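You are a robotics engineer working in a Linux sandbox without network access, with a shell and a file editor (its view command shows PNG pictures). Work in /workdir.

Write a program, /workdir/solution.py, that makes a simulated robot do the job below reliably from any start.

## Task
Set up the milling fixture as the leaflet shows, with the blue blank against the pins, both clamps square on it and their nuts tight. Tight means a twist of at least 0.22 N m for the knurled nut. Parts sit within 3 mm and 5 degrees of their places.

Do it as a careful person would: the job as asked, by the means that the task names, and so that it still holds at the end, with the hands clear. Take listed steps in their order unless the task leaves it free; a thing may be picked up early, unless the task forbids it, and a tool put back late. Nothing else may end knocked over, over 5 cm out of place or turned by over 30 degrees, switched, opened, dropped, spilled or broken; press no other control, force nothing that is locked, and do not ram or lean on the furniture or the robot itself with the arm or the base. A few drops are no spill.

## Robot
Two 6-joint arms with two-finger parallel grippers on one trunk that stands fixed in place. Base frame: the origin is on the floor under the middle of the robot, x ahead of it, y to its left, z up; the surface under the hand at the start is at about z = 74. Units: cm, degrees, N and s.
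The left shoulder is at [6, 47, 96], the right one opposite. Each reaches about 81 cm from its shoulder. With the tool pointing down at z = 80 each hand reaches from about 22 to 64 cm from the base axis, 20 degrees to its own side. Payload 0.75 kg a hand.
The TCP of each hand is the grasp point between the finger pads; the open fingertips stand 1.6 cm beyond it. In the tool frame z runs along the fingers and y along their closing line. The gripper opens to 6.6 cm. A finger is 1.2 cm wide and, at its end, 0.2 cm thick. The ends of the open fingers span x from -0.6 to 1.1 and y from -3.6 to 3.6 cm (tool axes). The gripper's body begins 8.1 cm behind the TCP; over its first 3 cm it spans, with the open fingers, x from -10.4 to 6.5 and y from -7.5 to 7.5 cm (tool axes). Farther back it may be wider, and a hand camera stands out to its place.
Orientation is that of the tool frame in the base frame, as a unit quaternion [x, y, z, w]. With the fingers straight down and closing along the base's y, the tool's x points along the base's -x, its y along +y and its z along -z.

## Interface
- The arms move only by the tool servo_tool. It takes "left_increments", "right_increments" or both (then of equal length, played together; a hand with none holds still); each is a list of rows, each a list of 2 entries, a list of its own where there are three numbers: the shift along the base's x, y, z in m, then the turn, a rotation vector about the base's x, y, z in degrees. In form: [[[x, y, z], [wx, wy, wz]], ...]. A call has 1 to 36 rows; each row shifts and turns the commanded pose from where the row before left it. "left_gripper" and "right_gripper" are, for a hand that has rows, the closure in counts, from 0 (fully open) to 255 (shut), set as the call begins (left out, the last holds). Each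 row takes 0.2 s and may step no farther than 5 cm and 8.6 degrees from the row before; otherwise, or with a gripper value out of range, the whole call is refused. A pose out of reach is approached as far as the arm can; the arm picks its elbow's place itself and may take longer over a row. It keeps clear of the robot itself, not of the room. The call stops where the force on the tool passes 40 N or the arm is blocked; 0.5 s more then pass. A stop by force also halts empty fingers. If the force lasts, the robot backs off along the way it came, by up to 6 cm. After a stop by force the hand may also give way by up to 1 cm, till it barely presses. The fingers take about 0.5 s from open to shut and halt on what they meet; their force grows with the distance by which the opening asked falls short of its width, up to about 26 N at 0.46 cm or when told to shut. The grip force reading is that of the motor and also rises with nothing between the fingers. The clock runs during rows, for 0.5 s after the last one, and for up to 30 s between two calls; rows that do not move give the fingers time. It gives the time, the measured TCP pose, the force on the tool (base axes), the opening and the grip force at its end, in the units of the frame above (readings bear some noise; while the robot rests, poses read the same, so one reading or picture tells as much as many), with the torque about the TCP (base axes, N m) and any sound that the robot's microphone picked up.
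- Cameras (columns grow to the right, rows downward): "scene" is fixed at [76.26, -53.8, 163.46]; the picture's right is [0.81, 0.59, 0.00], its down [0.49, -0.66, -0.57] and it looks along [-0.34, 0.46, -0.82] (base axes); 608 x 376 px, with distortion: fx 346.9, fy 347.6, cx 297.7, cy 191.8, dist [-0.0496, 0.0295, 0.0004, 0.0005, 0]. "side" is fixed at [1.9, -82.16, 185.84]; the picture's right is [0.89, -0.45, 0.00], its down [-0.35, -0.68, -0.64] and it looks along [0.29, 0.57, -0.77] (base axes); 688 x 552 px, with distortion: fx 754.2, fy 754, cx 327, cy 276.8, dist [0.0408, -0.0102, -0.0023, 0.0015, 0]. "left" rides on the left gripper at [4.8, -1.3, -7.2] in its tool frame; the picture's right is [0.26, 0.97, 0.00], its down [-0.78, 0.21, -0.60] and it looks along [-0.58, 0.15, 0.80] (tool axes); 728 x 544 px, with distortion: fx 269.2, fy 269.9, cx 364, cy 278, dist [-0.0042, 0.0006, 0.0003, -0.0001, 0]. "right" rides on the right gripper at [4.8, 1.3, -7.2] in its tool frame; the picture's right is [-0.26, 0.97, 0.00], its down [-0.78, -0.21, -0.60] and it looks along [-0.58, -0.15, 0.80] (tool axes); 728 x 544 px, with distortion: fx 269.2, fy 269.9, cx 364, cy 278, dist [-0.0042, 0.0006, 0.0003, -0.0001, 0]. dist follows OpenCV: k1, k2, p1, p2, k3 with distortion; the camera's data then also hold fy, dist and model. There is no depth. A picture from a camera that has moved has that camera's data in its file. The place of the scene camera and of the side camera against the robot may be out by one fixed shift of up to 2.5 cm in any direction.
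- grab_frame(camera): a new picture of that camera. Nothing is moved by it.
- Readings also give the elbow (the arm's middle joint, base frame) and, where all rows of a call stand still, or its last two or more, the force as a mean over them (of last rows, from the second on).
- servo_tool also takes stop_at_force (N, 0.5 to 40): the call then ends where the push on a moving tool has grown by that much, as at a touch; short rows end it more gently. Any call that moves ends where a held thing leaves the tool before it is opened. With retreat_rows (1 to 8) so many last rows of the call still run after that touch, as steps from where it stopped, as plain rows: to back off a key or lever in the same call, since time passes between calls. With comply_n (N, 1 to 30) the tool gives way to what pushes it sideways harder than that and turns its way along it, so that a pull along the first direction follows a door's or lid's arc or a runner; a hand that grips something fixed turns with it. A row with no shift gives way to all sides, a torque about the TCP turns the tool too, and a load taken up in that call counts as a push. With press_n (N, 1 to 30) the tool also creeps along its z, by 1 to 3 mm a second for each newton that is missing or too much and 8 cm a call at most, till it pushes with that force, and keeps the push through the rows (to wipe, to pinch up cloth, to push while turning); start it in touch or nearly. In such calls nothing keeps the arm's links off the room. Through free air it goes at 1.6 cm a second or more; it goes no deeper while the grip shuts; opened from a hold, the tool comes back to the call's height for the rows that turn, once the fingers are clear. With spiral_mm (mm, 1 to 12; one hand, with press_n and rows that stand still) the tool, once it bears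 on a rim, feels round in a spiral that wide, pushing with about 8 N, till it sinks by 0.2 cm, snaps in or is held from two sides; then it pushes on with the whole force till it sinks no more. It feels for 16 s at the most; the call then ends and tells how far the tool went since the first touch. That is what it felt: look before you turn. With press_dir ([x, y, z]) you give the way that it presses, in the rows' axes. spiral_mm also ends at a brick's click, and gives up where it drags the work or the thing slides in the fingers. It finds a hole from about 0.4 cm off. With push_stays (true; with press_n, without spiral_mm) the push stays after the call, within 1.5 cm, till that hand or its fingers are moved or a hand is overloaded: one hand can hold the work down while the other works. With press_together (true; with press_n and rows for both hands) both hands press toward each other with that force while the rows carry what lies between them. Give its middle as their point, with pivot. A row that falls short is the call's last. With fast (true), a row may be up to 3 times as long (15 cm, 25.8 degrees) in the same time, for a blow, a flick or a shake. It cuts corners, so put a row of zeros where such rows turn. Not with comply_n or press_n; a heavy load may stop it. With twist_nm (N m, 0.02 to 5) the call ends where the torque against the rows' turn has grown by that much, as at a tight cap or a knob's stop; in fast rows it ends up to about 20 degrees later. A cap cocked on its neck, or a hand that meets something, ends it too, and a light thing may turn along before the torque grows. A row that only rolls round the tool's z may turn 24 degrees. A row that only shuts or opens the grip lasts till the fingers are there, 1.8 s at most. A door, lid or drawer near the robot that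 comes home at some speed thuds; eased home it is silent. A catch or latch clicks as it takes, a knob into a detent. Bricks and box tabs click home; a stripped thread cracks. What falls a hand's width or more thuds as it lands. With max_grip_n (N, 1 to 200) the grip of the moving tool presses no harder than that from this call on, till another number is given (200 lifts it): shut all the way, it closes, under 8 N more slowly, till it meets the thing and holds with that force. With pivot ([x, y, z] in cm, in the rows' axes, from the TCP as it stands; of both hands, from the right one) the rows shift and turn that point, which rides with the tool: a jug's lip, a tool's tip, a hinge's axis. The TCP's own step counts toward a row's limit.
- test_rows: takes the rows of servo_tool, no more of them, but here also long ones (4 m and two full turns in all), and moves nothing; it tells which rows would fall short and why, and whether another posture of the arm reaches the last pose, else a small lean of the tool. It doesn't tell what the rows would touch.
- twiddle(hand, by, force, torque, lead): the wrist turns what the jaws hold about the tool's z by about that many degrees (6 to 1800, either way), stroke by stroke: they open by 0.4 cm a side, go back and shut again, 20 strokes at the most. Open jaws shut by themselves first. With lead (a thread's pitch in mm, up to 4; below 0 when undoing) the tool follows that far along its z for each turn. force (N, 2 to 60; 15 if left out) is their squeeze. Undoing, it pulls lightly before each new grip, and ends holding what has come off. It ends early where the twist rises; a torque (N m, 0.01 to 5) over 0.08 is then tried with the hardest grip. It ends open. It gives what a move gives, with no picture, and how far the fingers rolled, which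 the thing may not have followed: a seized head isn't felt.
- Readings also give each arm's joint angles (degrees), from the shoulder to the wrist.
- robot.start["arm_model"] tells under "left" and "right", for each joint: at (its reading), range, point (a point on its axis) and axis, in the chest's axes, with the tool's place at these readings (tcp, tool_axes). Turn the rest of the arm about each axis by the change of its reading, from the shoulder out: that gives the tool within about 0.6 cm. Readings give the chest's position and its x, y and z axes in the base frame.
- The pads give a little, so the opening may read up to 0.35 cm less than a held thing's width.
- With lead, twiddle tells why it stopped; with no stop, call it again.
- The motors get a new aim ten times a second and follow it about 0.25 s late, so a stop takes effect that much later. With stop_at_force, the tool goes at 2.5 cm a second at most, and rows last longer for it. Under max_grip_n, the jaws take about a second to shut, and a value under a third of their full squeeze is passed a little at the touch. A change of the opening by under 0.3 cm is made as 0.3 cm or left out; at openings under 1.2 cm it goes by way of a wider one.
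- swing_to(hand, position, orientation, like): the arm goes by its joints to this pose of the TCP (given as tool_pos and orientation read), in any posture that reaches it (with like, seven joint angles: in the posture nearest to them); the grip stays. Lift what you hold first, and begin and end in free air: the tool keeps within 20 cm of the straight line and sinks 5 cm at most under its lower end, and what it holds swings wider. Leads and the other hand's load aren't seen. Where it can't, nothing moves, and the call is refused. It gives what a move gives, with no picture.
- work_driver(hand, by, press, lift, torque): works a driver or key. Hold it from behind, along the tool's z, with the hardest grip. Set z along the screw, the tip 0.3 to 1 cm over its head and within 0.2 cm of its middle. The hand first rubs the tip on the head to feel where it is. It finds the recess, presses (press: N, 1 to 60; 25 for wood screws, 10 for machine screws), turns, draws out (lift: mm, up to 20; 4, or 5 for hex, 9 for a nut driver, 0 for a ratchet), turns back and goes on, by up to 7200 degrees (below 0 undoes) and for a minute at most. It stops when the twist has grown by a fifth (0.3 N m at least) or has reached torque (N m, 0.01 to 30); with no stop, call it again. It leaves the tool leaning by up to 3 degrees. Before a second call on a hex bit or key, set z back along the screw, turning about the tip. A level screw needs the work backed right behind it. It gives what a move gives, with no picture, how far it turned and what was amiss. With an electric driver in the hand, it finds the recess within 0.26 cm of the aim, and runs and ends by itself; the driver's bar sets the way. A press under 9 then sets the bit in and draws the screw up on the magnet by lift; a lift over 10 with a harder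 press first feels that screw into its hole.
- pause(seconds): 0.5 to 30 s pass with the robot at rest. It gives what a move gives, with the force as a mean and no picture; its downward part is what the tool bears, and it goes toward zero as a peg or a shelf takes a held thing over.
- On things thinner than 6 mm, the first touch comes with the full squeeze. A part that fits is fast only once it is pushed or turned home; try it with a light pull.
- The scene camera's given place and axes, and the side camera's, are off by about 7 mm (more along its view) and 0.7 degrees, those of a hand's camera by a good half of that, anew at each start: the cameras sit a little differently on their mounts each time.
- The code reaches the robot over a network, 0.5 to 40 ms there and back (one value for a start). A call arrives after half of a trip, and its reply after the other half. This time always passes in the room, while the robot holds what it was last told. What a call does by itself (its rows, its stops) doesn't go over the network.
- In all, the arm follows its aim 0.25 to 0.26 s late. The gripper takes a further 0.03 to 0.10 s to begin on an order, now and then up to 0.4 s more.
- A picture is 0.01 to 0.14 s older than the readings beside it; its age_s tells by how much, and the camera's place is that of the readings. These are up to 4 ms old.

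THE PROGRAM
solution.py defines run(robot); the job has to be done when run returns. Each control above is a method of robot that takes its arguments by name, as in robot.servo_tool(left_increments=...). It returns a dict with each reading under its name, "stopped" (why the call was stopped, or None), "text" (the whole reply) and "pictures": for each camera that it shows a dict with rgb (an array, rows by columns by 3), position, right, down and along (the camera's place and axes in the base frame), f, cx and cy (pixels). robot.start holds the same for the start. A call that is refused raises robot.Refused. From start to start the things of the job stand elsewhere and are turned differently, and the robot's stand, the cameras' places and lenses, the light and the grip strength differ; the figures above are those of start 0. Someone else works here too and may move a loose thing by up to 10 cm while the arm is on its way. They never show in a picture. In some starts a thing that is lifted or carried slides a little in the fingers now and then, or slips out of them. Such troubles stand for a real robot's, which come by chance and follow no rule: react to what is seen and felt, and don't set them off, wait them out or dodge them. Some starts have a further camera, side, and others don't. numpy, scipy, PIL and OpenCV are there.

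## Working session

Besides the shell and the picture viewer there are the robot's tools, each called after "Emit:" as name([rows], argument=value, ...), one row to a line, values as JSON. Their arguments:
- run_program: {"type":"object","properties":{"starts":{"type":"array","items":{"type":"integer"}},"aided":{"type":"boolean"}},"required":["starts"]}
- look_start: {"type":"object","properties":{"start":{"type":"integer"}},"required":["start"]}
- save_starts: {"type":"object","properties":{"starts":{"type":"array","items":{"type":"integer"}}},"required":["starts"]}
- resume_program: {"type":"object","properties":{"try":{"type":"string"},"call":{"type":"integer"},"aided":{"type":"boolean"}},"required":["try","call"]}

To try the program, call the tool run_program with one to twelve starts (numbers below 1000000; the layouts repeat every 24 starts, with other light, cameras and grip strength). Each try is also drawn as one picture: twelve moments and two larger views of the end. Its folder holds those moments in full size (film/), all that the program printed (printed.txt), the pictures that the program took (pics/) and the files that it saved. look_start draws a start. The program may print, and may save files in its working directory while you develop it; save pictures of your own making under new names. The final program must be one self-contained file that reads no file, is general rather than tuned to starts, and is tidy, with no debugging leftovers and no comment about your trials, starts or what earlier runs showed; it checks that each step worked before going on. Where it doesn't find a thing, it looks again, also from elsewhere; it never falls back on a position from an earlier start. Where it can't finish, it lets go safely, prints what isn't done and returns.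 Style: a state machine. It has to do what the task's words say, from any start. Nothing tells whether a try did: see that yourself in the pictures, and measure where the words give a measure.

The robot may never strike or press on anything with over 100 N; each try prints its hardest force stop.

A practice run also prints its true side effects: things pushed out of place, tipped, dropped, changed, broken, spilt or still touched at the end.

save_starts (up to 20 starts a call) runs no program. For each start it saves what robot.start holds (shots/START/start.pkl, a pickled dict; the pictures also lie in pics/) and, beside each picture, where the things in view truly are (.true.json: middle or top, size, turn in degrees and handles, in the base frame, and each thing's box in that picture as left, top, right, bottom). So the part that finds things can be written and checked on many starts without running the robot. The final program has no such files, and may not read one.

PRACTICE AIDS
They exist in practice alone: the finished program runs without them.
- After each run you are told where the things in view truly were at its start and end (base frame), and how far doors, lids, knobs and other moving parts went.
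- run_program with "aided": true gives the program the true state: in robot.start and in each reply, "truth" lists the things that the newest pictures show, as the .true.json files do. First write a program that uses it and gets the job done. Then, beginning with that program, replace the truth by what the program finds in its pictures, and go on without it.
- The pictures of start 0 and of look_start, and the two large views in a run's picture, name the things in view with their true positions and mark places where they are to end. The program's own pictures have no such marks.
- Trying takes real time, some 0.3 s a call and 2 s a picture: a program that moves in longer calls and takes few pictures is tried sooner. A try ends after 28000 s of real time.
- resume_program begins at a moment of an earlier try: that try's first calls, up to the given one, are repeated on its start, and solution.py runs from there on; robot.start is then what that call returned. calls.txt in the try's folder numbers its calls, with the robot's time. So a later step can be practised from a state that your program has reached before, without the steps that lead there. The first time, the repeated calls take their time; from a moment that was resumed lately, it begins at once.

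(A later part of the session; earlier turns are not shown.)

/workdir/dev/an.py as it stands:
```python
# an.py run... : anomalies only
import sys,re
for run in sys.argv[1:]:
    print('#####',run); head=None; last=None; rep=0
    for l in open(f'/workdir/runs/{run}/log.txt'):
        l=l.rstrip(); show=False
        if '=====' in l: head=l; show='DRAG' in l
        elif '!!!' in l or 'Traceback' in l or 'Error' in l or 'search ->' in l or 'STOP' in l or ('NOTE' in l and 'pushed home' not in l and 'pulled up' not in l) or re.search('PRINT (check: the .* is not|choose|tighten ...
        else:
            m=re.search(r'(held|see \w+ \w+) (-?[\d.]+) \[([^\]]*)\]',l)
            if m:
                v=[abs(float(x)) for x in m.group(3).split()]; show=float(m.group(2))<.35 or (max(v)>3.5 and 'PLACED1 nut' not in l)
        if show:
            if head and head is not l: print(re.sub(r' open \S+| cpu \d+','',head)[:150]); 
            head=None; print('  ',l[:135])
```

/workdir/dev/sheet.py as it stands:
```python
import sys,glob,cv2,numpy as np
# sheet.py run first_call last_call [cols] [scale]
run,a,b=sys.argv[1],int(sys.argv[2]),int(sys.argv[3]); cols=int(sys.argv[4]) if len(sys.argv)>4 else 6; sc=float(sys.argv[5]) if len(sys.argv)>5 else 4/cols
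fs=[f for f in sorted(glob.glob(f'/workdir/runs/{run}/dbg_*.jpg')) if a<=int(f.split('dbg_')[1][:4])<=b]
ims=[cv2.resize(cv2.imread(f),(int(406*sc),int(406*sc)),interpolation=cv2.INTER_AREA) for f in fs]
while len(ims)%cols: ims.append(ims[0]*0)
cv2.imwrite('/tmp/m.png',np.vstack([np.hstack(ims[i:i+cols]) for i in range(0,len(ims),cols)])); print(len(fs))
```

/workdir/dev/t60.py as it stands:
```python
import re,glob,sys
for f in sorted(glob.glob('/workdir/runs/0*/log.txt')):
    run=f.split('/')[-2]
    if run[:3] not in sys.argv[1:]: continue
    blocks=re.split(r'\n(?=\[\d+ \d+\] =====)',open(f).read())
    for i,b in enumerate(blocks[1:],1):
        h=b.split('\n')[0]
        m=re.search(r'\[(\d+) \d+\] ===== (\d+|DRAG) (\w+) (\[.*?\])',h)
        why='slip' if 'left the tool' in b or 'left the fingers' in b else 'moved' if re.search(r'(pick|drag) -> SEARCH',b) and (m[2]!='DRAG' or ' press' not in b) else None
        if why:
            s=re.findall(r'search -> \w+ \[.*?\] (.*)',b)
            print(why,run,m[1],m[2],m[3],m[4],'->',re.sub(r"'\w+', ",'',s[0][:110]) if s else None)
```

Emit:
run_program(starts=[104,105,106,107,108,109,110,111,114,115,120,122])

```text
start 104: the program ran to its end; ended at 1007 s after 609 calls; force stops 0; side effects: none; picture: runs/053_start104/film.png
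truly, at the start (base frame, cm): rest button middle [35.8, 12.6, 75.3], turned 128.0 degrees; rest button middle [27.2, 15.2, 75.3], turned 39.0 degrees; rest button middle [32.5, 44.8, 75.3], turned 87.0 degrees; locating pin middle [31.2, 34.9, 75.8], turned -108.0 degrees; locating pin middle [30.1, 28.5, 75.8], turned 177.0 degrees; locating pin middle [45.4, 26.0, 75.8], turned 144.0 degrees; heel post middle [32.8, 22.7, 75.9], turned -132.0 degrees; heel post middle [27.9, 47.3, 75.9], turned -113.0 degrees; blued blank middle [65.2, -10.9, 74.6], turned 99.0 degrees; strap clamp middle [42.1, -7.2, 74.6], turned -97.0 degrees; thick washer middle [38.1, -16.0, 75.9], turned -98.0 degrees; strap clamp middle [47.8, -17.9, 74.6], turned 25.0 degrees; thick washer middle [37.3, -21.9, 75.9], turned -98.0 degrees; knurled nut middle [31.0, -20.2, 74.8], turned -84.0 degrees; knurled nut middle [47.4, -27.5, 74.8], turned -17.0 degrees; washer board middle [37.7, -19.0, 75.0], turned -98.0 degrees
truly, at the end (base frame, cm): rest button middle [44.0, 14.0, 76.3], turned 115.0 degrees; rest button middle [42.0, 10.0, 76.3], turned 55.0 degrees; rest button middle [44.0, 6.0, 76.3], turned 139.0 degrees; locating pin middle [40.0, 4.0, 76.8], turned 145.0 degrees; locating pin middle [40.0, 16.0, 76.8], turned 152.0 degrees; locating pin middle [42.0, 18.1, 76.8], turned 135.0 degrees; heel post middle [50.0, 14.0, 76.9], turned -27.0 degrees; heel post middle [50.0, 6.0, 76.9], turned 141.0 degrees; blued blank middle [42.6, 9.9, 78.2], turned 90.0 degrees; strap clamp middle [47.2, 13.9, 79.4], turned -90.0 degrees; strap clamp middle [47.1, 6.0, 79.4], turned -89.0 degrees; thick washer middle [46.0, 5.9, 80.2], turned 6.0 degrees; knurled nut middle [46.0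, 14.0, 81.2], turned -4.0 degrees; knurled nut middle [46.0, 6.0, 81.2], turned 31.0 degrees; pin stand middle [44.0, 37.0, 75.1], turned -90.0 degrees; washer board middle [37.7, -18.9, 75.0], turned -98.0 degrees

start 105: the program ran to its end; ended at 949 s after 562 calls; force stops 0; side effects: none; picture: runs/053_start105/film.png
truly, at the start (base frame, cm): rest button middle [33.8, 22.8, 75.3], turned -6.0 degrees; rest button middle [32.2, 7.3, 75.3], turned 178.0 degrees; rest button middle [57.9, 6.8, 75.3], turned 44.0 degrees; locating pin middle [59.5, 13.5, 75.8], turned 144.0 degrees; locating pin middle [45.4, 17.8, 76.6], turned -98.0 degrees; locating pin middle [33.7, -0.8, 75.8], turned -104.0 degrees; heel post middle [29.0, 9.4, 75.9], turned -75.0 degrees; heel post middle [30.1, -2.1, 75.9], turned -107.0 degrees; blued blank middle [55.1, -39.5, 74.6], turned 65.0 degrees; strap clamp middle [44.0, -28.1, 74.6], turned 102.0 degrees; thick washer middle [30.1, -35.0, 75.9], turned -68.0 degrees; strap clamp middle [41.2, -36.5, 74.6], turned 165.0 degrees; thick washer middle [32.4, -40.5, 75.9], turned -68.0 degrees; knurled nut middle [35.5, -52.7, 74.8], turned -107.0 degrees; knurled nut middle [41.1, -48.6, 74.8], turned 176.0 degrees; pin stand middle [45.4, 17.8, 75.1], turned -98.0 degrees
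truly, at the end (base frame, cm): rest button middle [44.0, -14.0, 76.3], turned -96.0 degrees; rest button middle [44.0, -6.0, 76.3], turned 104.0 degrees; rest button middle [42.0, -10.0, 76.3], turned 14.0 degrees; locating pin middle [40.0, -16.0, 76.8], turned 75.0 degrees; locating pin middle [40.0, -4.0, 76.8], turned -172.0 degrees; locating pin middle [42.0, -2.0, 76.8], turned -105.0 degrees; heel post middle [50.0, -14.0, 76.9], turned -135.0 degrees; heel post middle [50.0, -6.0, 76.9], turned -165.0 degrees; blued blank middle [42.6, -10.2, 78.2], turned 90.0 degrees; strap clamp middle [47.2, -6.1, 79.4], turned -90.0 degrees; thick washer middle [46.0, -6.1, 80.2], turned -117.0 degrees; strap clamp middle [47.1, -14.0, 79.4], turned -88.0 degrees; thick washer middle [46.0, -14.1, 80.2], turned -37.0 degrees; knurled nut middle [46.0, -14.0, 81.2], turned -112.0 degrees; knurled nut middle [46.0, -6.0, 81.2], turned -133.0 degrees; washer board middle [31.3, -37.7, 75.0], turned -68.0 degrees

start 106: the program ran to its end; ended at 1180 s after 769 calls; force stops 0; side effects: none; picture: runs/053_start106/film.png
truly, at the start (base frame, cm): rest button middle [67.0, 18.6, 75.3], turned 68.0 degrees; rest button middle [38.1, 24.2, 75.3], turned 52.0 degrees; rest button middle [44.1, 17.2, 75.3], turned 38.0 degrees; locating pin middle [39.2, 30.6, 75.8], turned -154.0 degrees; locating pin middle [59.4, 27.9, 76.6], turned -90.0 degrees; locating pin middle [37.8, 16.8, 75.8], turned 21.0 degrees; heel post middle [61.7, 43.5, 75.9], turned 21.0 degrees; heel post middle [68.2, 10.0, 75.9], turned -45.0 degrees; blued blank middle [66.0, -22.2, 74.6], turned 81.0 degrees; strap clamp middle [51.3, -14.9, 74.6], turned -93.0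 degrees; thick washer middle [41.3, -16.1, 75.9], turned -108.0 degrees; strap clamp middle [55.1, -29.7, 74.6], turned -91.0 degrees; thick washer middle [39.5, -21.8, 75.9], turned -108.0 degrees; knurled nut middle [53.0, -38.3, 74.8], turned -34.0 degrees; knurled nut middle [70.3, -36.8, 74.8], turned 109.0 degrees; washer board middle [40.4, -19.0, 75.0], turned -108.0 degrees
truly, at the end (base frame, cm): rest button middle [52.0, 0.0, 76.3], turned 67.0 degrees; rest button middle [54.0, -4.0, 76.3], turned 130.0 degrees; rest button middle [54.0, 4.0, 76.3], turned 100.0 degrees; locating pin middle [50.0, -6.0, 76.8], turned -105.0 degrees; locating pin middle [50.0, 6.0, 76.8], turned -57.0 degrees; locating pin middle [52.0, 8.0, 76.8], turned 72.0 degrees; heel post middle [60.0, -4.0, 76.9], turned 32.0 degrees; heel post middle [60.0, 4.0, 76.9], turned -75.0 degrees; blued blank middle [52.6, -0.2, 78.2], turned 90.0 degrees; strap clamp middle [57.1, 4.0, 79.4], turned -90.0 degrees; thick washer middle [56.0, 4.0, 80.2], turned -31.0 degrees; strap clamp middle [57.2, -4.0, 79.4], turned -90.0 degrees; thick washer middle [56.0, -4.1, 80.2], turned -33.0 degrees; knurled nut middle [56.0, 4.0, 81.2], turned 35.0 degrees; knurled nut middle [56.0, -4.0, 81.2], turned 105.0 degrees; washer board middle [40.4, -19.0, 75.0], turned -108.0 degrees

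start 107: the program ran to its end; ended at 1215 s after 778 calls; force stops 0; side effects: none; picture: runs/053_start107/film.png
truly, at the start (base frame, cm): rest button middle [37.1, 43.4, 75.3], turned 27.0 degrees; rest button middle [37.4, 8.9, 75.3], turned 103.0 degrees; rest button middle [32.6, 34.1, 75.3], turned 72.0 degrees; locating pin middle [75.0, 32.2, 75.8], turned -127.0 degrees; locating pin middle [63.2, 16.4, 75.8], turned -59.0 degrees; locating pin middle [42.0, 16.3, 75.8], turned 37.0 degrees; heel post middle [62.7, 29.5, 75.9], turned -170.0 degrees; heel post middle [37.6, 22.8, 75.9], turned -57.0 degrees; blued blank middle [66.1, -29.3, 74.6], turned -128.0 degrees; strap clamp middle [48.8, -18.4, 74.6], turned -93.0 degrees; thick washer middle [37.8, -17.2, 75.9], turned -100.0 degrees; strap clamp middle [59.6, -16.4, 74.6], turned -93.0 degrees; thick washer middle [36.7, -23.1, 75.9], turned -100.0 degrees; knurled nut middle [38.0, -30.8, 74.8], turned 110.0 degrees; knurled nut middle [48.4, -35.1, 74.8], turned 117.0 degrees; pin stand middle [49.0, 27.0, 75.1], turned -90.0 degrees
truly, at the end (base frame, cm): rest button middle [49.0, -4.0, 76.3], turned 86.0 degrees; rest button middle [49.0, 4.0, 76.3], turned 82.0 degrees; rest button middle [47.0, 0.0, 76.3], turned 132.0 degrees; locating pin middle [45.0, -6.0, 76.8], turned -135.0 degrees; locating pin middle [45.0, 6.0, 76.8], turned -5.0 degrees; locating pin middle [47.0, 8.0, 76.8], turned 69.0 degrees; heel post middle [55.0, -4.0, 76.9], turned 135.0 degrees; heel post middle [55.0, 4.0, 76.9], turned -72.0 degrees; blued blank middle [47.6, -0.2, 78.2], turned -90.0 degrees; strap clamp middle [52.1, -4.1, 79.4], turned -90.0 degrees; thick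 washer middle [51.0, 4.0, 80.2], turned 150.0 degrees; strap clamp middle [52.1, 3.9, 79.4], turned -90.0 degrees; thick washer middle [51.0, -4.1, 80.2], turned -41.0 degrees; knurled nut middle [51.0, 4.0, 81.2], turned 11.0 degrees; knurled nut middle [51.0, -4.0, 81.2], turned 49.0 degrees; washer board middle [37.2, -20.2, 75.0], turned -100.0 degrees

start 108: the program ran to its end; ended at 1070 s after 641 calls; force stops 0; side effects: none; picture: runs/053_start108/film.png
truly, at the start (base frame, cm): rest button middle [65.2, 24.7, 75.3], turned 128.0 degrees; rest button middle [64.7, 28.6, 75.3], turned -72.0 degrees; rest button middle [33.1, 49.6, 75.3], turned 116.0 degrees; locating pin middle [45.0, 46.1, 75.8], turned 52.0 degrees; locating pin middle [57.1, 39.2, 75.8], turned 141.0 degrees; locating pin middle [43.9, 31.2, 76.6], turned -92.0 degrees; heel post middle [62.4, 5.4, 75.9], turned 120.0 degrees; heel post middle [30.4, 23.7, 75.9], turned -152.0 degrees; blued blank middle [62.3, -18.5, 74.6], turned -71.0 degrees; strap clamp middle [43.6, -6.5, 74.6], turned 75.0 degrees; thick washer middle [35.7, -16.5, 75.9], turned -92.0 degrees; strap clamp middle [50.4, -18.4, 74.6], turned -117.0 degrees; thick washer middle [35.5, -22.5, 75.9], turned -92.0 degrees; knurled nut middle [34.7, -29.5, 74.8], turned 158.0 degrees; knurled nut middle [41.2, -29.7, 74.8], turned -139.0 degrees; washer board middle [35.6, -19.5, 75.0], turned -92.0 degrees
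truly, at the end (base frame, cm): rest button middle [44.0, 14.0, 76.3], turned 133.0 degrees; rest button middle [42.0, 10.0, 76.3], turned -103.0 degrees; rest button middle [44.0, 6.0, 76.3], turned 13.0 degrees; locating pin middle [40.0, 4.0, 76.8], turned -45.0 degrees; locating pin middle [40.0, 16.0, 76.8], turned 165.0 degrees; locating pin middle [42.0, 18.0, 76.8], turned -45.0 degrees; heel post middle [50.0, 14.0, 76.9], turned 59.0 degrees; heel post middle [50.0, 6.0, 76.9], turned -45.0 degrees; blued blank middle [42.5, 9.9, 78.2], turned -90.0 degrees; strap clamp middle [47.2, 13.9, 79.4], turned -90.0 degrees; thick washer middle [45.9, 14.0, 80.2], turned -17.0 degrees; strap clamp middle [47.1, 6.0, 79.4], turned -89.0 degrees; thick washer middle [46.0, 5.9, 80.2], turned 58.0 degrees; knurled nut middle [46.0, 6.0, 81.2], turned -154.0 degrees; knurled nut middle [46.0, 14.0, 81.2], turned 126.0 degrees; pin stand middle [44.1, 35.7, 75.1], turned -92.0 degrees

start 109: the program ran to its end; ended at 1061 s after 625 calls; force stops 0; side effects: none; picture: runs/053_start109/film.png
truly, at the start (base frame, cm): rest button middle [53.7, 24.4, 75.3], turned 143.0 degrees; rest button middle [54.4, 43.0, 75.3], turned 53.0 degrees; rest button middle [59.8, 36.4, 75.3], turned 162.0 degrees; locating pin middle [28.9, 43.0, 75.8], turned 142.0 degrees; locating pin middle [44.7, 27.5, 75.8], turned -120.0 degrees; locating pin middle [33.9, 24.3, 75.8], turned -54.0 degrees; heel post middle [30.7, 31.3, 75.9], turned 81.0 degrees; heel post middle [29.4, 20.9, 75.9], turned 118.0 degrees; blued blank middle [55.1, -22.0, 74.6], turned 168.0 degrees; strap clamp middle [42.8, -5.3, 74.6], turned -66.0 degrees; thick washer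 middle [31.4, -16.6, 75.9], turned -78.0 degrees; strap clamp middle [52.5, -14.4, 74.6], turned -112.0 degrees; thick washer middle [32.6, -22.5, 75.9], turned -78.0 degrees; knurled nut middle [48.1, -34.9, 74.8], turned 51.0 degrees; knurled nut middle [54.4, -33.1, 74.8], turned -51.0 degrees; washer board middle [32.0, -19.6, 75.0], turned -78.0 degrees
truly, at the end (base frame, cm): rest button middle [44.0, 14.0, 76.3], turned -165.0 degrees; rest button middle [44.0, 6.0, 76.3], turned -117.0 degrees; rest button middle [42.0, 10.0, 76.3], turned 136.0 degrees; locating pin middle [40.0, 4.0, 76.8], turned -135.0 degrees; locating pin middle [42.0, 18.0, 76.8], turned -122.0 degrees; locating pin middle [40.0, 16.0, 76.8], turned 75.0 degrees; heel post middle [50.0, 6.0, 76.9], turned -171.0 degrees; heel post middle [50.0, 14.0, 76.9], turned 103.0 degrees; blued blank middle [42.6, 9.8, 78.2], turned -90.0 degrees; strap clamp middle [47.1, 14.0, 79.4], turned -90.0 degrees; thick washer middle [46.0, 13.9, 80.2], turned -18.0 degrees; strap clamp middle [47.0, 6.0, 79.4], turned -89.0 degrees; thick washer middle [46.0, 5.9, 80.2], turned -158.0 degrees; knurled nut middle [46.0, 6.0, 81.2], turned 3.0 degrees; knurled nut middle [46.0, 14.0, 81.2], turned -114.0 degrees; pin stand middle [44.0, 37.0, 75.1], turned -90.0 degrees

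start 110: the program ran to its end; ended at 1028 s after 669 calls; force stops 0; side effects: none; picture: runs/053_start110/film.png
truly, at the start (base frame, cm): rest button middle [30.1, -6.4, 75.3], turned 98.0 degrees; rest button middle [35.1, 16.7, 75.3], turned -174.0 degrees; rest button middle [69.0, 26.3, 75.3], turned 180.0 degrees; locating pin middle [67.1, 12.4, 75.8], turned 57.0 degrees; locating pin middle [58.1, 10.2, 75.8], turned 37.0 degrees; locating pin middle [36.6, 8.3, 75.8], turned -13.0 degrees; heel post middle [47.5, 32.2, 75.9], turned -3.0 degrees; heel post middle [49.0, 10.2, 75.9], turned 7.0 degrees; blued blank middle [62.9, -28.8, 74.6], turned -48.0 degrees; strap clamp middle [35.7, -18.4, 74.6], turned 33.0 degrees; thick washer middle [47.8, -26.1, 75.9], turned -93.0 degrees; strap clamp middle [62.0, -15.6, 74.6], turned -6.0 degrees; thick washer middle [47.5, -32.1, 75.9], turned -93.0 degrees; knurled nut middle [47.7, -44.6, 74.8], turned -117.0 degrees; knurled nut middle [60.5, -44.5, 74.8], turned -174.0 degrees; washer board middle [47.6, -29.1, 75.0], turned -93.0 degrees
truly, at the end (base frame, cm): rest button middle [49.0, -1.0, 76.3], turned 141.0 degrees; rest button middle [47.0, -5.0, 76.3], turned -114.0 degrees; rest button middle [49.0, -9.0, 76.3], turned -165.0 degrees; locating pin middle [45.0, -11.0, 76.8], turned 27.0 degrees; locating pin middle [45.0, 1.0, 76.8], turned 76.0 degrees; locating pin middle [47.0, 3.0, 76.8], turned 17.0 degrees; heel post middle [55.0, -9.0, 76.9], turned -106.0 degrees; heel post middle [55.0, -1.0, 76.9], turned 16.0 degrees; blued blank middle [47.6, -5.4, 78.2], turned 90.0 degrees; strap clamp middle [52.0, -1.0, 79.4], turned -89.0 degrees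; thick washer middle [51.0, -1.1, 80.2], turned -17.0 degrees; strap clamp middle [52.1, -9.0, 79.4], turned -89.0 degrees; thick washer middle [51.0, -9.1, 80.2], turned -32.0 degrees; knurled nut middle [51.0, -1.0, 81.2], turned -77.0 degrees; knurled nut middle [51.0, -9.0, 81.2], turned 167.0 degrees; washer board middle [47.6, -29.1, 75.0], turned -93.0 degrees

start 111: the program ran to its end; ended at 981 s after 607 calls; force stops 0; side effects: none; picture: runs/053_start111/film.png
truly, at the start (base frame, cm): rest button middle [31.7, 1.4, 75.3], turned -172.0 degrees; rest button middle [54.2, 2.8, 75.3], turned -40.0 degrees; rest button middle [44.1, 13.3, 75.3], turned 21.0 degrees; locating pin middle [55.2, 29.8, 75.8], turned -98.0 degrees; locating pin middle [55.4, 14.3, 75.8], turned 55.0 degrees; locating pin middle [34.9, 21.1, 76.6], turned -107.0 degrees; heel post middle [55.5, 9.9, 75.9], turned 33.0 degrees; heel post middle [38.1, 12.1, 75.9], turned -49.0 degrees; blued blank middle [68.8, -35.9, 74.6], turned 53.0 degrees; strap clamp middle [58.1, -12.0, 74.6], turned 0.0 degrees; thick washer middle [41.3, -22.0, 75.9], turned -93.0 degrees; strap clamp middle [53.6, -19.6, 74.6], turned -84.0 degrees; thick washer middle [41.0, -28.0, 75.9], turned -93.0 degrees; knurled nut middle [33.6, -32.3, 74.8], turned -118.0 degrees; knurled nut middle [53.9, -36.4, 74.8], turned -83.0 degrees; washer board middle [41.2, -25.0, 75.0], turned -93.0 degrees
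truly, at the end (base frame, cm): rest button middle [42.0, -5.0, 76.3], turned 165.0 degrees; rest button middle [44.0, -1.0, 76.3], turned -34.0 degrees; rest button middle [44.0, -9.0, 76.3], turned 77.0 degrees; locating pin middle [40.0, -11.0, 76.8], turned -105.0 degrees; locating pin middle [42.0, 3.0, 76.8], turned 45.0 degrees; locating pin middle [40.0, 1.0, 76.8], turned 114.0 degrees; heel post middle [50.0, -1.0, 76.9], turned 18.0 degrees; heel post middle [50.0, -9.0, 76.9], turned -13.0 degrees; blued blank middle [42.6, -5.2, 78.2], turned 90.0 degrees; strap clamp middle [47.1, -1.0, 79.4], turned -89.0 degrees; thick washer middle [46.0, -1.1, 80.2], turned -136.0 degrees; strap clamp middle [47.2, -9.1, 79.4], turned -89.0 degrees; thick washer middle [46.0, -9.1, 80.2], turned -107.0 degrees; knurled nut middle [46.0, -1.0, 81.2], turned 124.0 degrees; knurled nut middle [46.0, -9.0, 81.2], turned -107.0 degrees; pin stand middle [36.3, 25.4, 75.1], turned -107.0 degrees

start 114: the program ran to its end; ended at 987 s after 571 calls; force stops 0; side effects: none; picture: runs/053_start114/film.png
truly, at the start (base frame, cm): rest button middle [33.0, 8.4, 75.3], turned -64.0 degrees; rest button middle [60.2, 23.1, 75.3], turned -133.0 degrees; rest button middle [28.0, -9.4, 75.3], turned -84.0 degrees; locating pin middle [33.9, 32.1, 75.8], turned -160.0 degrees; locating pin middle [46.6, 15.6, 76.6], turned -92.0 degrees; locating pin middle [46.4, 11.1, 76.6], turned -92.0 degrees; heel post middle [59.1, 13.2, 75.9], turned 79.0 degrees; heel post middle [59.0, -6.4, 75.9], turned 100.0 degrees; blued blank middle [62.5, -44.1, 74.6], turned 158.0 degrees; strap clamp middle [41.3, -27.7, 74.6], turned 173.0 degrees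; thick washer middle [32.2, -26.8, 75.9], turned -91.0 degrees; strap clamp middle [50.6, -32.3, 74.6], turned -59.0 degrees; thick washer middle [32.0, -32.8, 75.9], turned -91.0 degrees; knurled nut middle [31.0, -46.7, 74.8], turned -66.0 degrees; knurled nut middle [47.3, -53.0, 74.8], turned 135.0 degrees; pin stand middle [46.6, 15.6, 75.1], turned -92.0 degrees
truly, at the end (base frame, cm): rest button middle [42.0, -10.0, 76.3], turned -79.0 degrees; rest button middle [44.0, -14.0, 76.3], turned -118.0 degrees; rest button middle [44.0, -6.0, 76.3], turned -163.0 degrees; locating pin middle [40.0, -16.0, 76.8], turned 75.0 degrees; locating pin middle [40.0, -4.0, 76.8], turned -165.0 degrees; locating pin middle [42.0, -2.0, 76.8], turned -94.0 degrees; heel post middle [50.0, -14.0, 76.9], turned -44.0 degrees; heel post middle [50.0, -6.0, 76.9], turned 158.0 degrees; blued blank middle [42.6, -10.2, 78.2], turned -91.0 degrees; strap clamp middle [47.1, -6.0, 79.4], turned -91.0 degrees; thick washer middle [46.0, -6.0, 80.2], turned -48.0 degrees; strap clamp middle [47.1, -14.1, 79.4], turned -90.0 degrees; thick washer middle [46.0, -14.0, 80.2], turned -76.0 degrees; knurled nut middle [46.0, -6.0, 81.2], turned -176.0 degrees; knurled nut middle [46.0, -14.0, 81.2], turned 129.0 degrees; washer board middle [32.0, -29.9, 75.0], turned -91.0 degrees

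start 115: the program ran to its end; ended at 1215 s after 762 calls; force stops 0; side effects: none; picture: runs/053_start115/film.png
truly, at the start (base frame, cm): rest button middle [37.8, 5.8, 75.3], turned -32.0 degrees; rest button middle [31.7, -2.6, 75.3], turned -89.0 degrees; rest button middle [42.0, 14.6, 75.3], turned 7.0 degrees; locating pin middle [65.1, 30.9, 75.8], turned 53.0 degrees; locating pin middle [52.8, 38.1, 75.8], turned -31.0 degrees; locating pin middle [49.0, 22.5, 76.6], turned -90.0 degrees; heel post middle [59.5, 21.3, 75.9], turned -156.0 degrees; heel post middle [40.8, 38.2, 75.9], turned 178.0 degrees; blued blank middle [70.1, -27.6, 74.6], turned -50.0 degrees; strap clamp middle [54.6, -19.0, 74.6], turned 84.0 degrees; thick washer middle [36.7, -23.6, 75.9], turned -59.0 degrees; strap clamp middle [54.4, -24.8, 74.6], turned -86.0 degrees; thick washer middle [39.8, -28.7, 75.9], turned -59.0 degrees; knurled nut middle [48.8, -33.1, 74.8], turned 23.0 degrees; knurled nut middle [60.0, -29.8, 74.8], turned 2.0 degrees; washer board middle [38.3, -26.1, 75.0], turned -59.0 degrees
truly, at the end (base frame, cm): rest button middle [49.0, 4.0, 76.3], turned -15.0 degrees; rest button middle [49.0, -4.0, 76.3], turned -134.0 degrees; rest button middle [47.0, 0.0, 76.3], turned 35.0 degrees; locating pin middle [45.0, 6.0, 76.8], turned 78.0 degrees; locating pin middle [45.0, -6.0, 76.8], turned -119.0 degrees; locating pin middle [47.0, 8.0, 76.8], turned -91.0 degrees; heel post middle [55.0, 4.0, 76.9], turned -170.0 degrees; heel post middle [55.0, -4.0, 76.9], turned 88.0 degrees; blued blank middle [47.6, -0.2, 78.2], turned 90.0 degrees; strap clamp middle [52.0, 4.0, 79.4], turned -90.0 degrees; thick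 washer middle [50.9, 4.0, 80.2], turned 60.0 degrees; strap clamp middle [52.0, -4.0, 79.4], turned -90.0 degrees; thick washer middle [51.0, -4.1, 80.2], turned -30.0 degrees; knurled nut middle [51.0, -4.0, 81.2], turned 7.0 degrees; knurled nut middle [51.0, 4.0, 81.2], turned -61.0 degrees; washer board middle [38.3, -26.1, 75.0], turned -59.0 degrees

start 120: the program ran to its end; ended at 989 s after 596 calls; force stops 0; side effects: none; picture: runs/053_start120/film.png
truly, at the start (base frame, cm): rest button middle [33.8, 24.9, 75.3], turned 109.0 degrees; rest button middle [44.2, 5.4, 75.3], turned -99.0 degrees; rest button middle [30.9, -4.8, 75.3], turned -134.0 degrees; locating pin middle [48.7, 27.2, 75.8], turned 154.0 degrees; locating pin middle [30.6, 9.5, 75.8], turned 146.0 degrees; locating pin middle [33.1, 14.4, 75.8], turned 162.0 degrees; heel post middle [56.3, -9.9, 75.9], turned 8.0 degrees; heel post middle [31.3, 1.6, 75.9], turned 142.0 degrees; blued blank middle [68.9, -28.2, 74.6], turned 173.0 degrees; strap clamp middle [55.8, -29.5, 74.6], turned 166.0 degrees; thick washer middle [29.6, -23.8, 75.9], turned -94.0 degrees; strap clamp middle [47.1, -34.1, 74.6], turned 88.0 degrees; thick washer middle [29.2, -29.8, 75.9], turned -94.0 degrees; knurled nut middle [37.1, -31.9, 74.8], turned -145.0 degrees; knurled nut middle [47.6, -48.0, 74.8], turned -4.0 degrees; washer board middle [29.4, -26.8, 75.0], turned -94.0 degrees
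truly, at the end (base frame, cm): rest button middle [44.0, -14.0, 76.3], turned 21.0 degrees; rest button middle [44.0, -6.0, 76.3], turned -145.0 degrees; rest button middle [42.0, -10.0, 76.3], turned -121.0 degrees; locating pin middle [40.0, -16.0, 76.8], turned -166.0 degrees; locating pin middle [42.0, -2.0, 76.8], turned 133.0 degrees; locating pin middle [40.0, -4.0, 76.8], turned 50.0 degrees; heel post middle [50.0, -6.0, 76.9], turned -17.0 degrees; heel post middle [50.0, -14.0, 76.9], turned 79.0 degrees; blued blank middle [42.6, -10.3, 78.2], turned -90.0 degrees; strap clamp middle [47.1, -6.0, 79.4], turned -90.0 degrees; thick washer middle [46.0, -6.1, 80.2], turned -139.0 degrees; strap clamp middle [47.3, -14.1, 79.4], turned -89.0 degrees; thick washer middle [46.0, -14.1, 80.2], turned -124.0 degrees; knurled nut middle [46.0, -6.0, 81.2], turned 145.0 degrees; knurled nut middle [46.0, -14.0, 81.2], turned -23.0 degrees; washer board middle [29.3, -26.9, 75.0], turned -94.0 degrees

start 122: the program ran to its end; ended at 1032 s after 618 calls; force stops 0; side effects: none; picture: runs/053_start122/film.png
truly, at the start (base frame, cm): rest button middle [51.8, 26.4, 75.3], turned 14.0 degrees; rest button middle [33.8, 17.1, 75.3], turned -41.0 degrees; rest button middle [32.7, 52.6, 75.3], turned 5.0 degrees; locating pin middle [30.2, 37.1, 75.8], turned -133.0 degrees; locating pin middle [29.5, 16.1, 75.8], turned 169.0 degrees; locating pin middle [28.7, 23.1, 75.8], turned 28.0 degrees; heel post middle [56.6, 20.7, 75.9], turned 119.0 degrees; heel post middle [26.9, 26.9, 75.9], turned -66.0 degrees; blued blank middle [62.0, -2.4, 74.6], turned -97.0 degrees; strap clamp middle [46.7, -8.7, 74.6], turned 19.0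 degrees; thick washer middle [30.6, -15.8, 75.9], turned -56.0 degrees; strap clamp middle [54.6, -19.6, 74.6], turned -9.0 degrees; thick washer middle [33.9, -20.8, 75.9], turned -56.0 degrees; knurled nut middle [43.9, -31.4, 74.8], turned -166.0 degrees; knurled nut middle [60.5, -24.0, 74.8], turned -79.0 degrees; pin stand middle [44.0, 37.0, 75.1], turned -90.0 degrees
truly, at the end (base frame, cm): rest button middle [42.0, 10.0, 76.3], turned -1.0 degrees; rest button middle [44.0, 14.0, 76.3], turned 13.0 degrees; rest button middle [44.0, 6.0, 76.3], turned 35.0 degrees; locating pin middle [40.0, 4.0, 76.8], turned -75.0 degrees; locating pin middle [42.0, 18.1, 76.8], turned -135.0 degrees; locating pin middle [40.0, 16.0, 76.8], turned 149.0 degrees; heel post middle [50.0, 14.0, 76.9], turned 148.0 degrees; heel post middle [50.0, 6.0, 76.9], turned -98.0 degrees; blued blank middle [42.6, 9.9, 78.2], turned -91.0 degrees; strap clamp middle [47.2, 14.0, 79.4], turned -91.0 degrees; thick washer middle [46.0, 14.1, 80.2], turned -59.0 degrees; strap clamp middle [47.1, 6.0, 79.4], turned -89.0 degrees; thick washer middle [46.0, 5.9, 80.2], turned -161.0 degrees; knurled nut middle [46.0, 6.0, 81.2], turned 133.0 degrees; knurled nut middle [46.0, 14.0, 81.2], turned -116.0 degrees; pin stand middle [44.0, 37.0, 75.1], turned -90.0 degrees
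```

```bash
cd /workdir; cp -r src /tmp/src_053; python3 dev/an.py $(cd runs; ls -d 053_*) | cut -c1-220; python3 dev/t60.py 053
```

```text
##### 053_start104
   [199 280] ===== DRAG blank [ 64.91 -10.38  74.55] right 2.56 [ 65.87 -16.53  76.97] h27 l32 [-8.99  0.49  0.  ]
   [212 309] search -> CHOOSE [44.6  10.41 76.33] [('blank', 59.6, -10.7, 74.5)]
##### 053_start105
##### 053_start106
   [224 330] ===== DRAG blank [ 65.85 -21.67  74.47] right 1.49 [ 65.08 -27.77  76.89] h18 l25 [-3.19 -5.08  0.  ]
   [236 354] search -> CHOOSE [54.66  0.5  76.28] [('blank', 63.6, -25.7, 74.3)]
[549 829] ===== 14 nut [ 70.2  -36.2   74.66] right cost 0.4 pick [ 69.99 -36.25  76.11] h15 l30 drop [55.54 -3.65 83.08] h46 l30 
   [557 845] !!! TROUBLE pick stopped in row 4 (right hand): the held thing left the tool; the commanded pose is now the measured one
   [566 857] search -> CHOOSE [54.66  0.5  76.28] [('nut', 70.4, -36.1, 74.7)]
##### 053_start107
[121 173] ===== 2 button [36.9  43.42 75.31] left cost 1.9 pick [36.73 43.13 77.29] h60 l35 drop [48.74 -3.8  78.7 ] h-30 l35 
   [123 179]  see PICK button 0.04 [ 0.3  1.6 -0.8] 0.0 trim [0. 0. 0.]
   [129 191] search -> CHOOSE [50.01  0.04 76.41] [('button', 34.6, 50.4, 74.7)]
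[171 251] ===== 4 pin [63.2  16.53 75.88] left cost 0.4 pick [63.1  16.59 77.66] h-30 l25 drop [44.88  5.99 79.  ] h15 l25 
   [180 266]  held 0.50 [ 1.1 -0.1  3.8] [ 0.2 -2.5 -0.1] trim [ 0.2 -0.  -0. ] w 1.24
[292 426] ===== 9 clamp [36.56  1.59 74.58] left cost 0.4 pick [36.6   1.59 76.02] h-0 l25 drop [52.24  4.05 80.85] h0 l25 
   [298 441] !!! TROUBLE pick stopped in row 4 (left hand): the held thing left the tool; the commanded pose is now the measured one
   [307 455] search -> CHOOSE [50.01  0.04 76.41] [('clamp', 48.9, -18.4, 74.6), ('clamp', 36.7, 2.6, 74.6)]
[324 480] ===== 10 clamp [ 48.91 -18.45  74.64] right cost 0.5 pick [ 48.95 -18.45  76.08] h-3 l25 drop [52.27 -3.95 80.85] h0 l25 
   [351 519] !!! TROUBLE check the clamp does not sit in its place
##### 053_start108
[166 240] ===== 6 post [63.08  5.11 75.9 ] left cost 1.9 pick [62.69  5.33 77.57] h-30 l40 drop [50.76 14.19 78.91] h-90 l40 
   [223 307] search -> CHOOSE [45.74  9.77 76.34] [('post', 31.2, 23.5, 75.9)]
   [237 331] ===== DRAG blank [ 62.99 -18.85  74.57] right 1.46 [ 65.11 -24.67  76.99] h21 l25 [-5.38 -2.66  0.  ]
   [250 359] search -> CHOOSE [45.74  9.77 76.34] [('blank', 59.5, -20.4, 74.4)]
##### 053_start109
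[103 153] ===== 2 button [54.24 42.77 75.39] left cost 1.2 pick [54.27 42.79 77.34] h30 l18 drop [43.89  5.75 78.7 ] h-30 l18 
   [105 158]  see PICK button 0.05 [-1.5  3.1 -1. ] 0.0 trim [0. 0. 0.]
   [111 168] search -> CHOOSE [44.87  9.77 76.44] [('button', 52.1, 50.2, 74.7)]
[111 168] ===== 2 button [52.11 50.17 74.68] left cost 3.9 pick [52.67 48.27 75.46] h-74 l-40 drop [43.11  5.57 78.74] h15 l50 
   [119 180] !!! TROUBLE place stopped in row 6 (left hand): the held thing left the tool; the commanded pose is now the measured one
   [128 193] search -> CHOOSE [44.87  9.77 76.44] [('button', 52.5, 53.1, 74.6)]
[128 193] ===== 2 button [52.52 53.07 74.56] left cost 10.3 pick [52.5  51.85 75.6 ] h-91 l0 drop [29.47  2.87 75.78] h-67 l0 RELAY
   [143 218]  see CHECK button 0.59 [-11.8  -5.5   0.9] 0.3 trim [0. 0. 0.]
[276 424] ===== 9 clamp [42.7  -5.54 74.59] right cost 5.2 pick [41.6  -6.02 76.  ] h24 l18 drop [30.66  5.66 76.05] h45 l18 RELAY
   [290 448]  see CHECK clamp 0.82 [ 3.8 -0.5 -2.1] -0.1 trim [ 4.3  0.3 -1.4]
[290 448] ===== 9 clamp [31.88  6.44 74.43] left cost 0.2 pick [32.3   6.85 75.63] h45 l0 drop [47.66 13.76 80.64] h-0 l0 
   [293 458]  see PICK clamp 0.76 [-5.1 -0.6  2.1] 0.1 trim [0. 0. 0.]
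##### 053_start110
[166 233] ===== 6 post [49.45 10.48 75.98] left cost 2.1 pick [49.45 11.03 77.61] h-90 l45 drop [55.33 -0.11 78.95] h-75 l45 
   [173 246]  held 0.75 [-1.3  0.3  3.7] [-0.1  5.7  0. ] trim [-0.  -0.2 -0.1] w 1.22
   [231 335] ===== DRAG clamp [ 62.57 -15.22  74.63] right 1.91 [ 62.8  -12.18  77.05] h32 l32 [ 0.97 -5.92  0.  ]
   [243 358] search -> CHOOSE [50.51 -4.68 76.41] [('clamp', 36.3, -18.2, 74.6), ('clamp', 64.1, -20.4, 74.6)]
##### 053_start111
[244 364] ===== 10 clamp [ 53.42 -19.52  74.52] right cost 2.1 pick [ 55.59 -19.31  75.72] h6 l0 drop [49.2  -8.94 80.5 ] h0 l0 
   [246 368]  see PICK clamp 0.01 [ 0.4  6.4 -0.1] 5.3 trim [0. 0. 0.]
   [252 378] search -> CHOOSE [44.81 -4.94 76.3 ] [('clamp', 49.6, -27.8, 74.5)]
##### 053_start114
##### 053_start115
   [212 318] ===== DRAG blank [ 69.87 -28.23  74.56] right 2.57 [ 66.02 -23.43  76.98] h21 l25 [-0.57 -8.98  0.  ]
   [224 342] search -> CHOOSE [49.92 -0.36 76.34] [('blank', 70.1, -35.2, 74.5)]
[277 427] ===== 9 clamp [33.97 -5.97 74.43] left cost 0.4 pick [33.97 -5.89 75.88] h-90 l30 drop [52.07  3.62 80.79] h-0 l30 
   [301 465] !!! TROUBLE check the clamp does not sit in its place
[535 830] ===== 14 nut [ 48.5  -33.47  74.76] right cost 0.2 pick [ 48.53 -33.49  76.17] h-30 l18 drop [50.91 -4.34 83.1 ] h45 l18 
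   [541 842] !!! TROUBLE pick stopped in row 4 (right hand): the held thing left the tool; the commanded pose is now the measured one
   [550 855] search -> CHOOSE [49.92 -0.36 76.34] [('nut', 48.6, -33.5, 74.8)]
[550 855] ===== 14 nut [ 48.56 -33.5   74.75] right cost 0.2 pick [ 48.57 -33.47  76.16] h75 l18 drop [50.91 -4.34 83.1 ] h45 l18 
   [556 867] !!! TROUBLE place stopped in row 5 (right hand): the held thing left the tool; the commanded pose is now the measured one
   [565 879] search -> CHOOSE [49.92 -0.36 76.34] [('nut', 52.9, -34.8, 74.8)]
[565 879] ===== 14 nut [ 52.9  -34.84  74.78] right cost 107.2 pick [ 52.87 -35.49  75.92] h87 l45 drop [ 34.   -19.64  76.08] h-90 l-45 RELAY
   [567 888]  see PICK nut 0.54 [-0.8 -4.3  2.2] 0.0 trim [0. 0. 0.]
##### 053_start120
[264 394] ===== 10 clamp [ 46.85 -34.15  74.58] right cost 0.5 pick [ 47.03 -34.15  75.78] h-2 l0 drop [ 46.76 -14.04  80.57] h180 l0 
   [266 398]  see PICK clamp 0.02 [ 6.7 10.2  0. ] 9.8 trim [0. 0. 0.]
   [272 408] search -> CHOOSE [ 44.74 -10.04  76.37] [('clamp', 48.6, -28.9, 74.6)]
##### 053_start122
   [204 288] ===== DRAG blank [62.64 -2.33 74.52] right 2.69 [61.8  -8.54 76.95] h35 l32 [-5.99 -0.34  0.  ]
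   [217 316] search -> CHOOSE [45.66 10.09 76.33] [('blank', 59.5, -3.3, 74.5)]
slip 053_start106 549 14 nut [ 70.2  -36.2   74.66] -> [(70.4, -36.1, 74.7)]
moved 053_start107 121 2 button [36.9  43.42 75.31] -> [(34.6, 50.4, 74.7)]
slip 053_start107 292 9 clamp [36.56  1.59 74.58] -> [(48.9, -18.4, 74.6), (36.7, 2.6, 74.6)]
moved 053_start109 103 2 button [54.24 42.77 75.39] -> [(52.1, 50.2, 74.7)]
slip 053_start109 111 2 button [52.11 50.17 74.68] -> [(52.5, 53.1, 74.6)]
moved 053_start111 244 10 clamp [ 53.42 -19.52  74.52] -> [(49.6, -27.8, 74.5)]
slip 053_start115 535 14 nut [ 48.5  -33.47  74.76] -> [(48.6, -33.5, 74.8)]
slip 053_start115 550 14 nut [ 48.56 -33.5   74.75] -> [(52.9, -34.8, 74.8)]
moved 053_start120 264 10 clamp [ 46.85 -34.15  74.58] -> [(48.6, -28.9, 74.6)]
```

```bash
cd /workdir; awk -F'[][ ]' '$2>=166 && $2<=225' runs/053_start108/log.txt | cut -c1-200; echo; grep -n "pushed\|PLACED. blank" runs/053_start110/log.txt | cut -c1-200; grep -h "pulled up" runs/053_*/log.txt | awk '{print $6}' | sort -n | tr '\n' ' '; python3 dev/sheet.py 053_start115 535 625 7
```

```text
[166 240]  see PLACED1 pin 0.63 [-0.  -0.   0.8] 0.0
[166 240] ===== 6 post [63.08  5.11 75.9 ] left cost 1.9 open 2.8/2.5 pick [62.69  5.33 77.57] h-30 l40 drop [50.76 14.19 78.91] h-90 l40  cpu 0
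[168 244]  see PICK post 0.82 [0.3 0.1 1.1] 0.0 trim [0. 0. 0.]
[172 248]  took [-2.2  0.2 -0.9] w 1.23
[175 255]  held 0.81 [ 0.4 -0.1 -0.1] [-0.1  0.3  0.1] trim [-0.   0.4 -0.2] w 1.23 
[176 256]  aligned [0.2 0.1 0.4] [ 0.  -0.1  0. ] F [-3.4  2.2  2.6]
[177 258]  brought [ 1.8 -1.   6. ] [-0.6 -0.4 -0. ] F [-4.9  3.7  8.2]
[179 258]  held 0.80 [ 0.1 -0.  -0.3] [-0.2 -0.3  0.1] trim [-0.   0.6  0.2] w 1.23 
[179 258]  aligned [ 0.8 -0.2  0.6] [-0.7 -0.2  0. ] F [ 2.5 -0.8 -3. ]
[180 260]  brought [ 3.4 -2.   7. ] [-0.5 -0.7 -0. ] F [-5.3  2.6  6.9]
[182 261]  held 0.82 [-0. -0. -0.] [-0.1 -0.1  0.1] trim [0.2 0.5 0. ] w 1.23 
[183 262]  aligned [-0.6 -0.5  0.5] [-0.1  0.1  0. ] F [ 5.4 -2.7 -3.6]
[184 264]  brought [-0.2  0.4 -0.4] [-0.1  0.2  0. ] F [-4.8  2.1  1.1]
[185 264]  held 0.80 [-0.2  0.1  0.2] [-0.1 -0.2  0.1] trim [ 0.1  0.6 -0.2] w 1.23 
[186 265]  brought [-0.2 -0.1  0.2] [ 0.1 -0.1 -0. ] F [-5.8  2.4  1.5]
[186 265]  entered [-0.2 -0.1  3.7] [ 0.1 -0.1 -0. ] F [-5.8  2.4  1.5]
[189 268]  see PLACED1 post 0.77 [0.  0.  0.5] 0.0
[189 268] choose -> SEARCH
[223 307] search -> CHOOSE [45.74  9.77 76.34] [('post', 31.2, 23.5, 75.9)]
[223 307] ===== 7 post [31.21 23.51 75.86] left cost 0.3 open 2.8/2.5 pick [31.2  23.47 77.51] h-105 l18 drop [50.76  5.75 78.9 ] h-0 l18  cpu 0
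[225 315]  see PICK post 0.83 [0.3 0.2 1.3] 0.0 trim [0. 0. 0.]

105:[224 328]  pushed [-0.7  0.1 -0.3] [-0.   0.1  0.1] want [-3.   -0.02 -1.  ] F [ 8.6  3.4 -2.2]
106:[225 329]  pushed [-0.7  1.8  0.2] [ 0.4  0.2 -0.1] want [-3.04  5.98 -2.  ] F [-4.5 -7.3  2.1]
107:[231 335]  see PLACED1 blank 0.92 [-0.7 -1.2  0. ] 0.2
271:[668 1023]  see PLACED3 blank 0.78 [ 0.1 -1.5  0. ] 0.1
0.37 0.39 0.4 0.4 0.43 0.43 0.44 0.44 0.44 0.45 0.46 0.48 0.48 0.48 0.49 0.49 0.49 0.5 0.5 0.51 0.53 0.54 0.55 0.57 16
```

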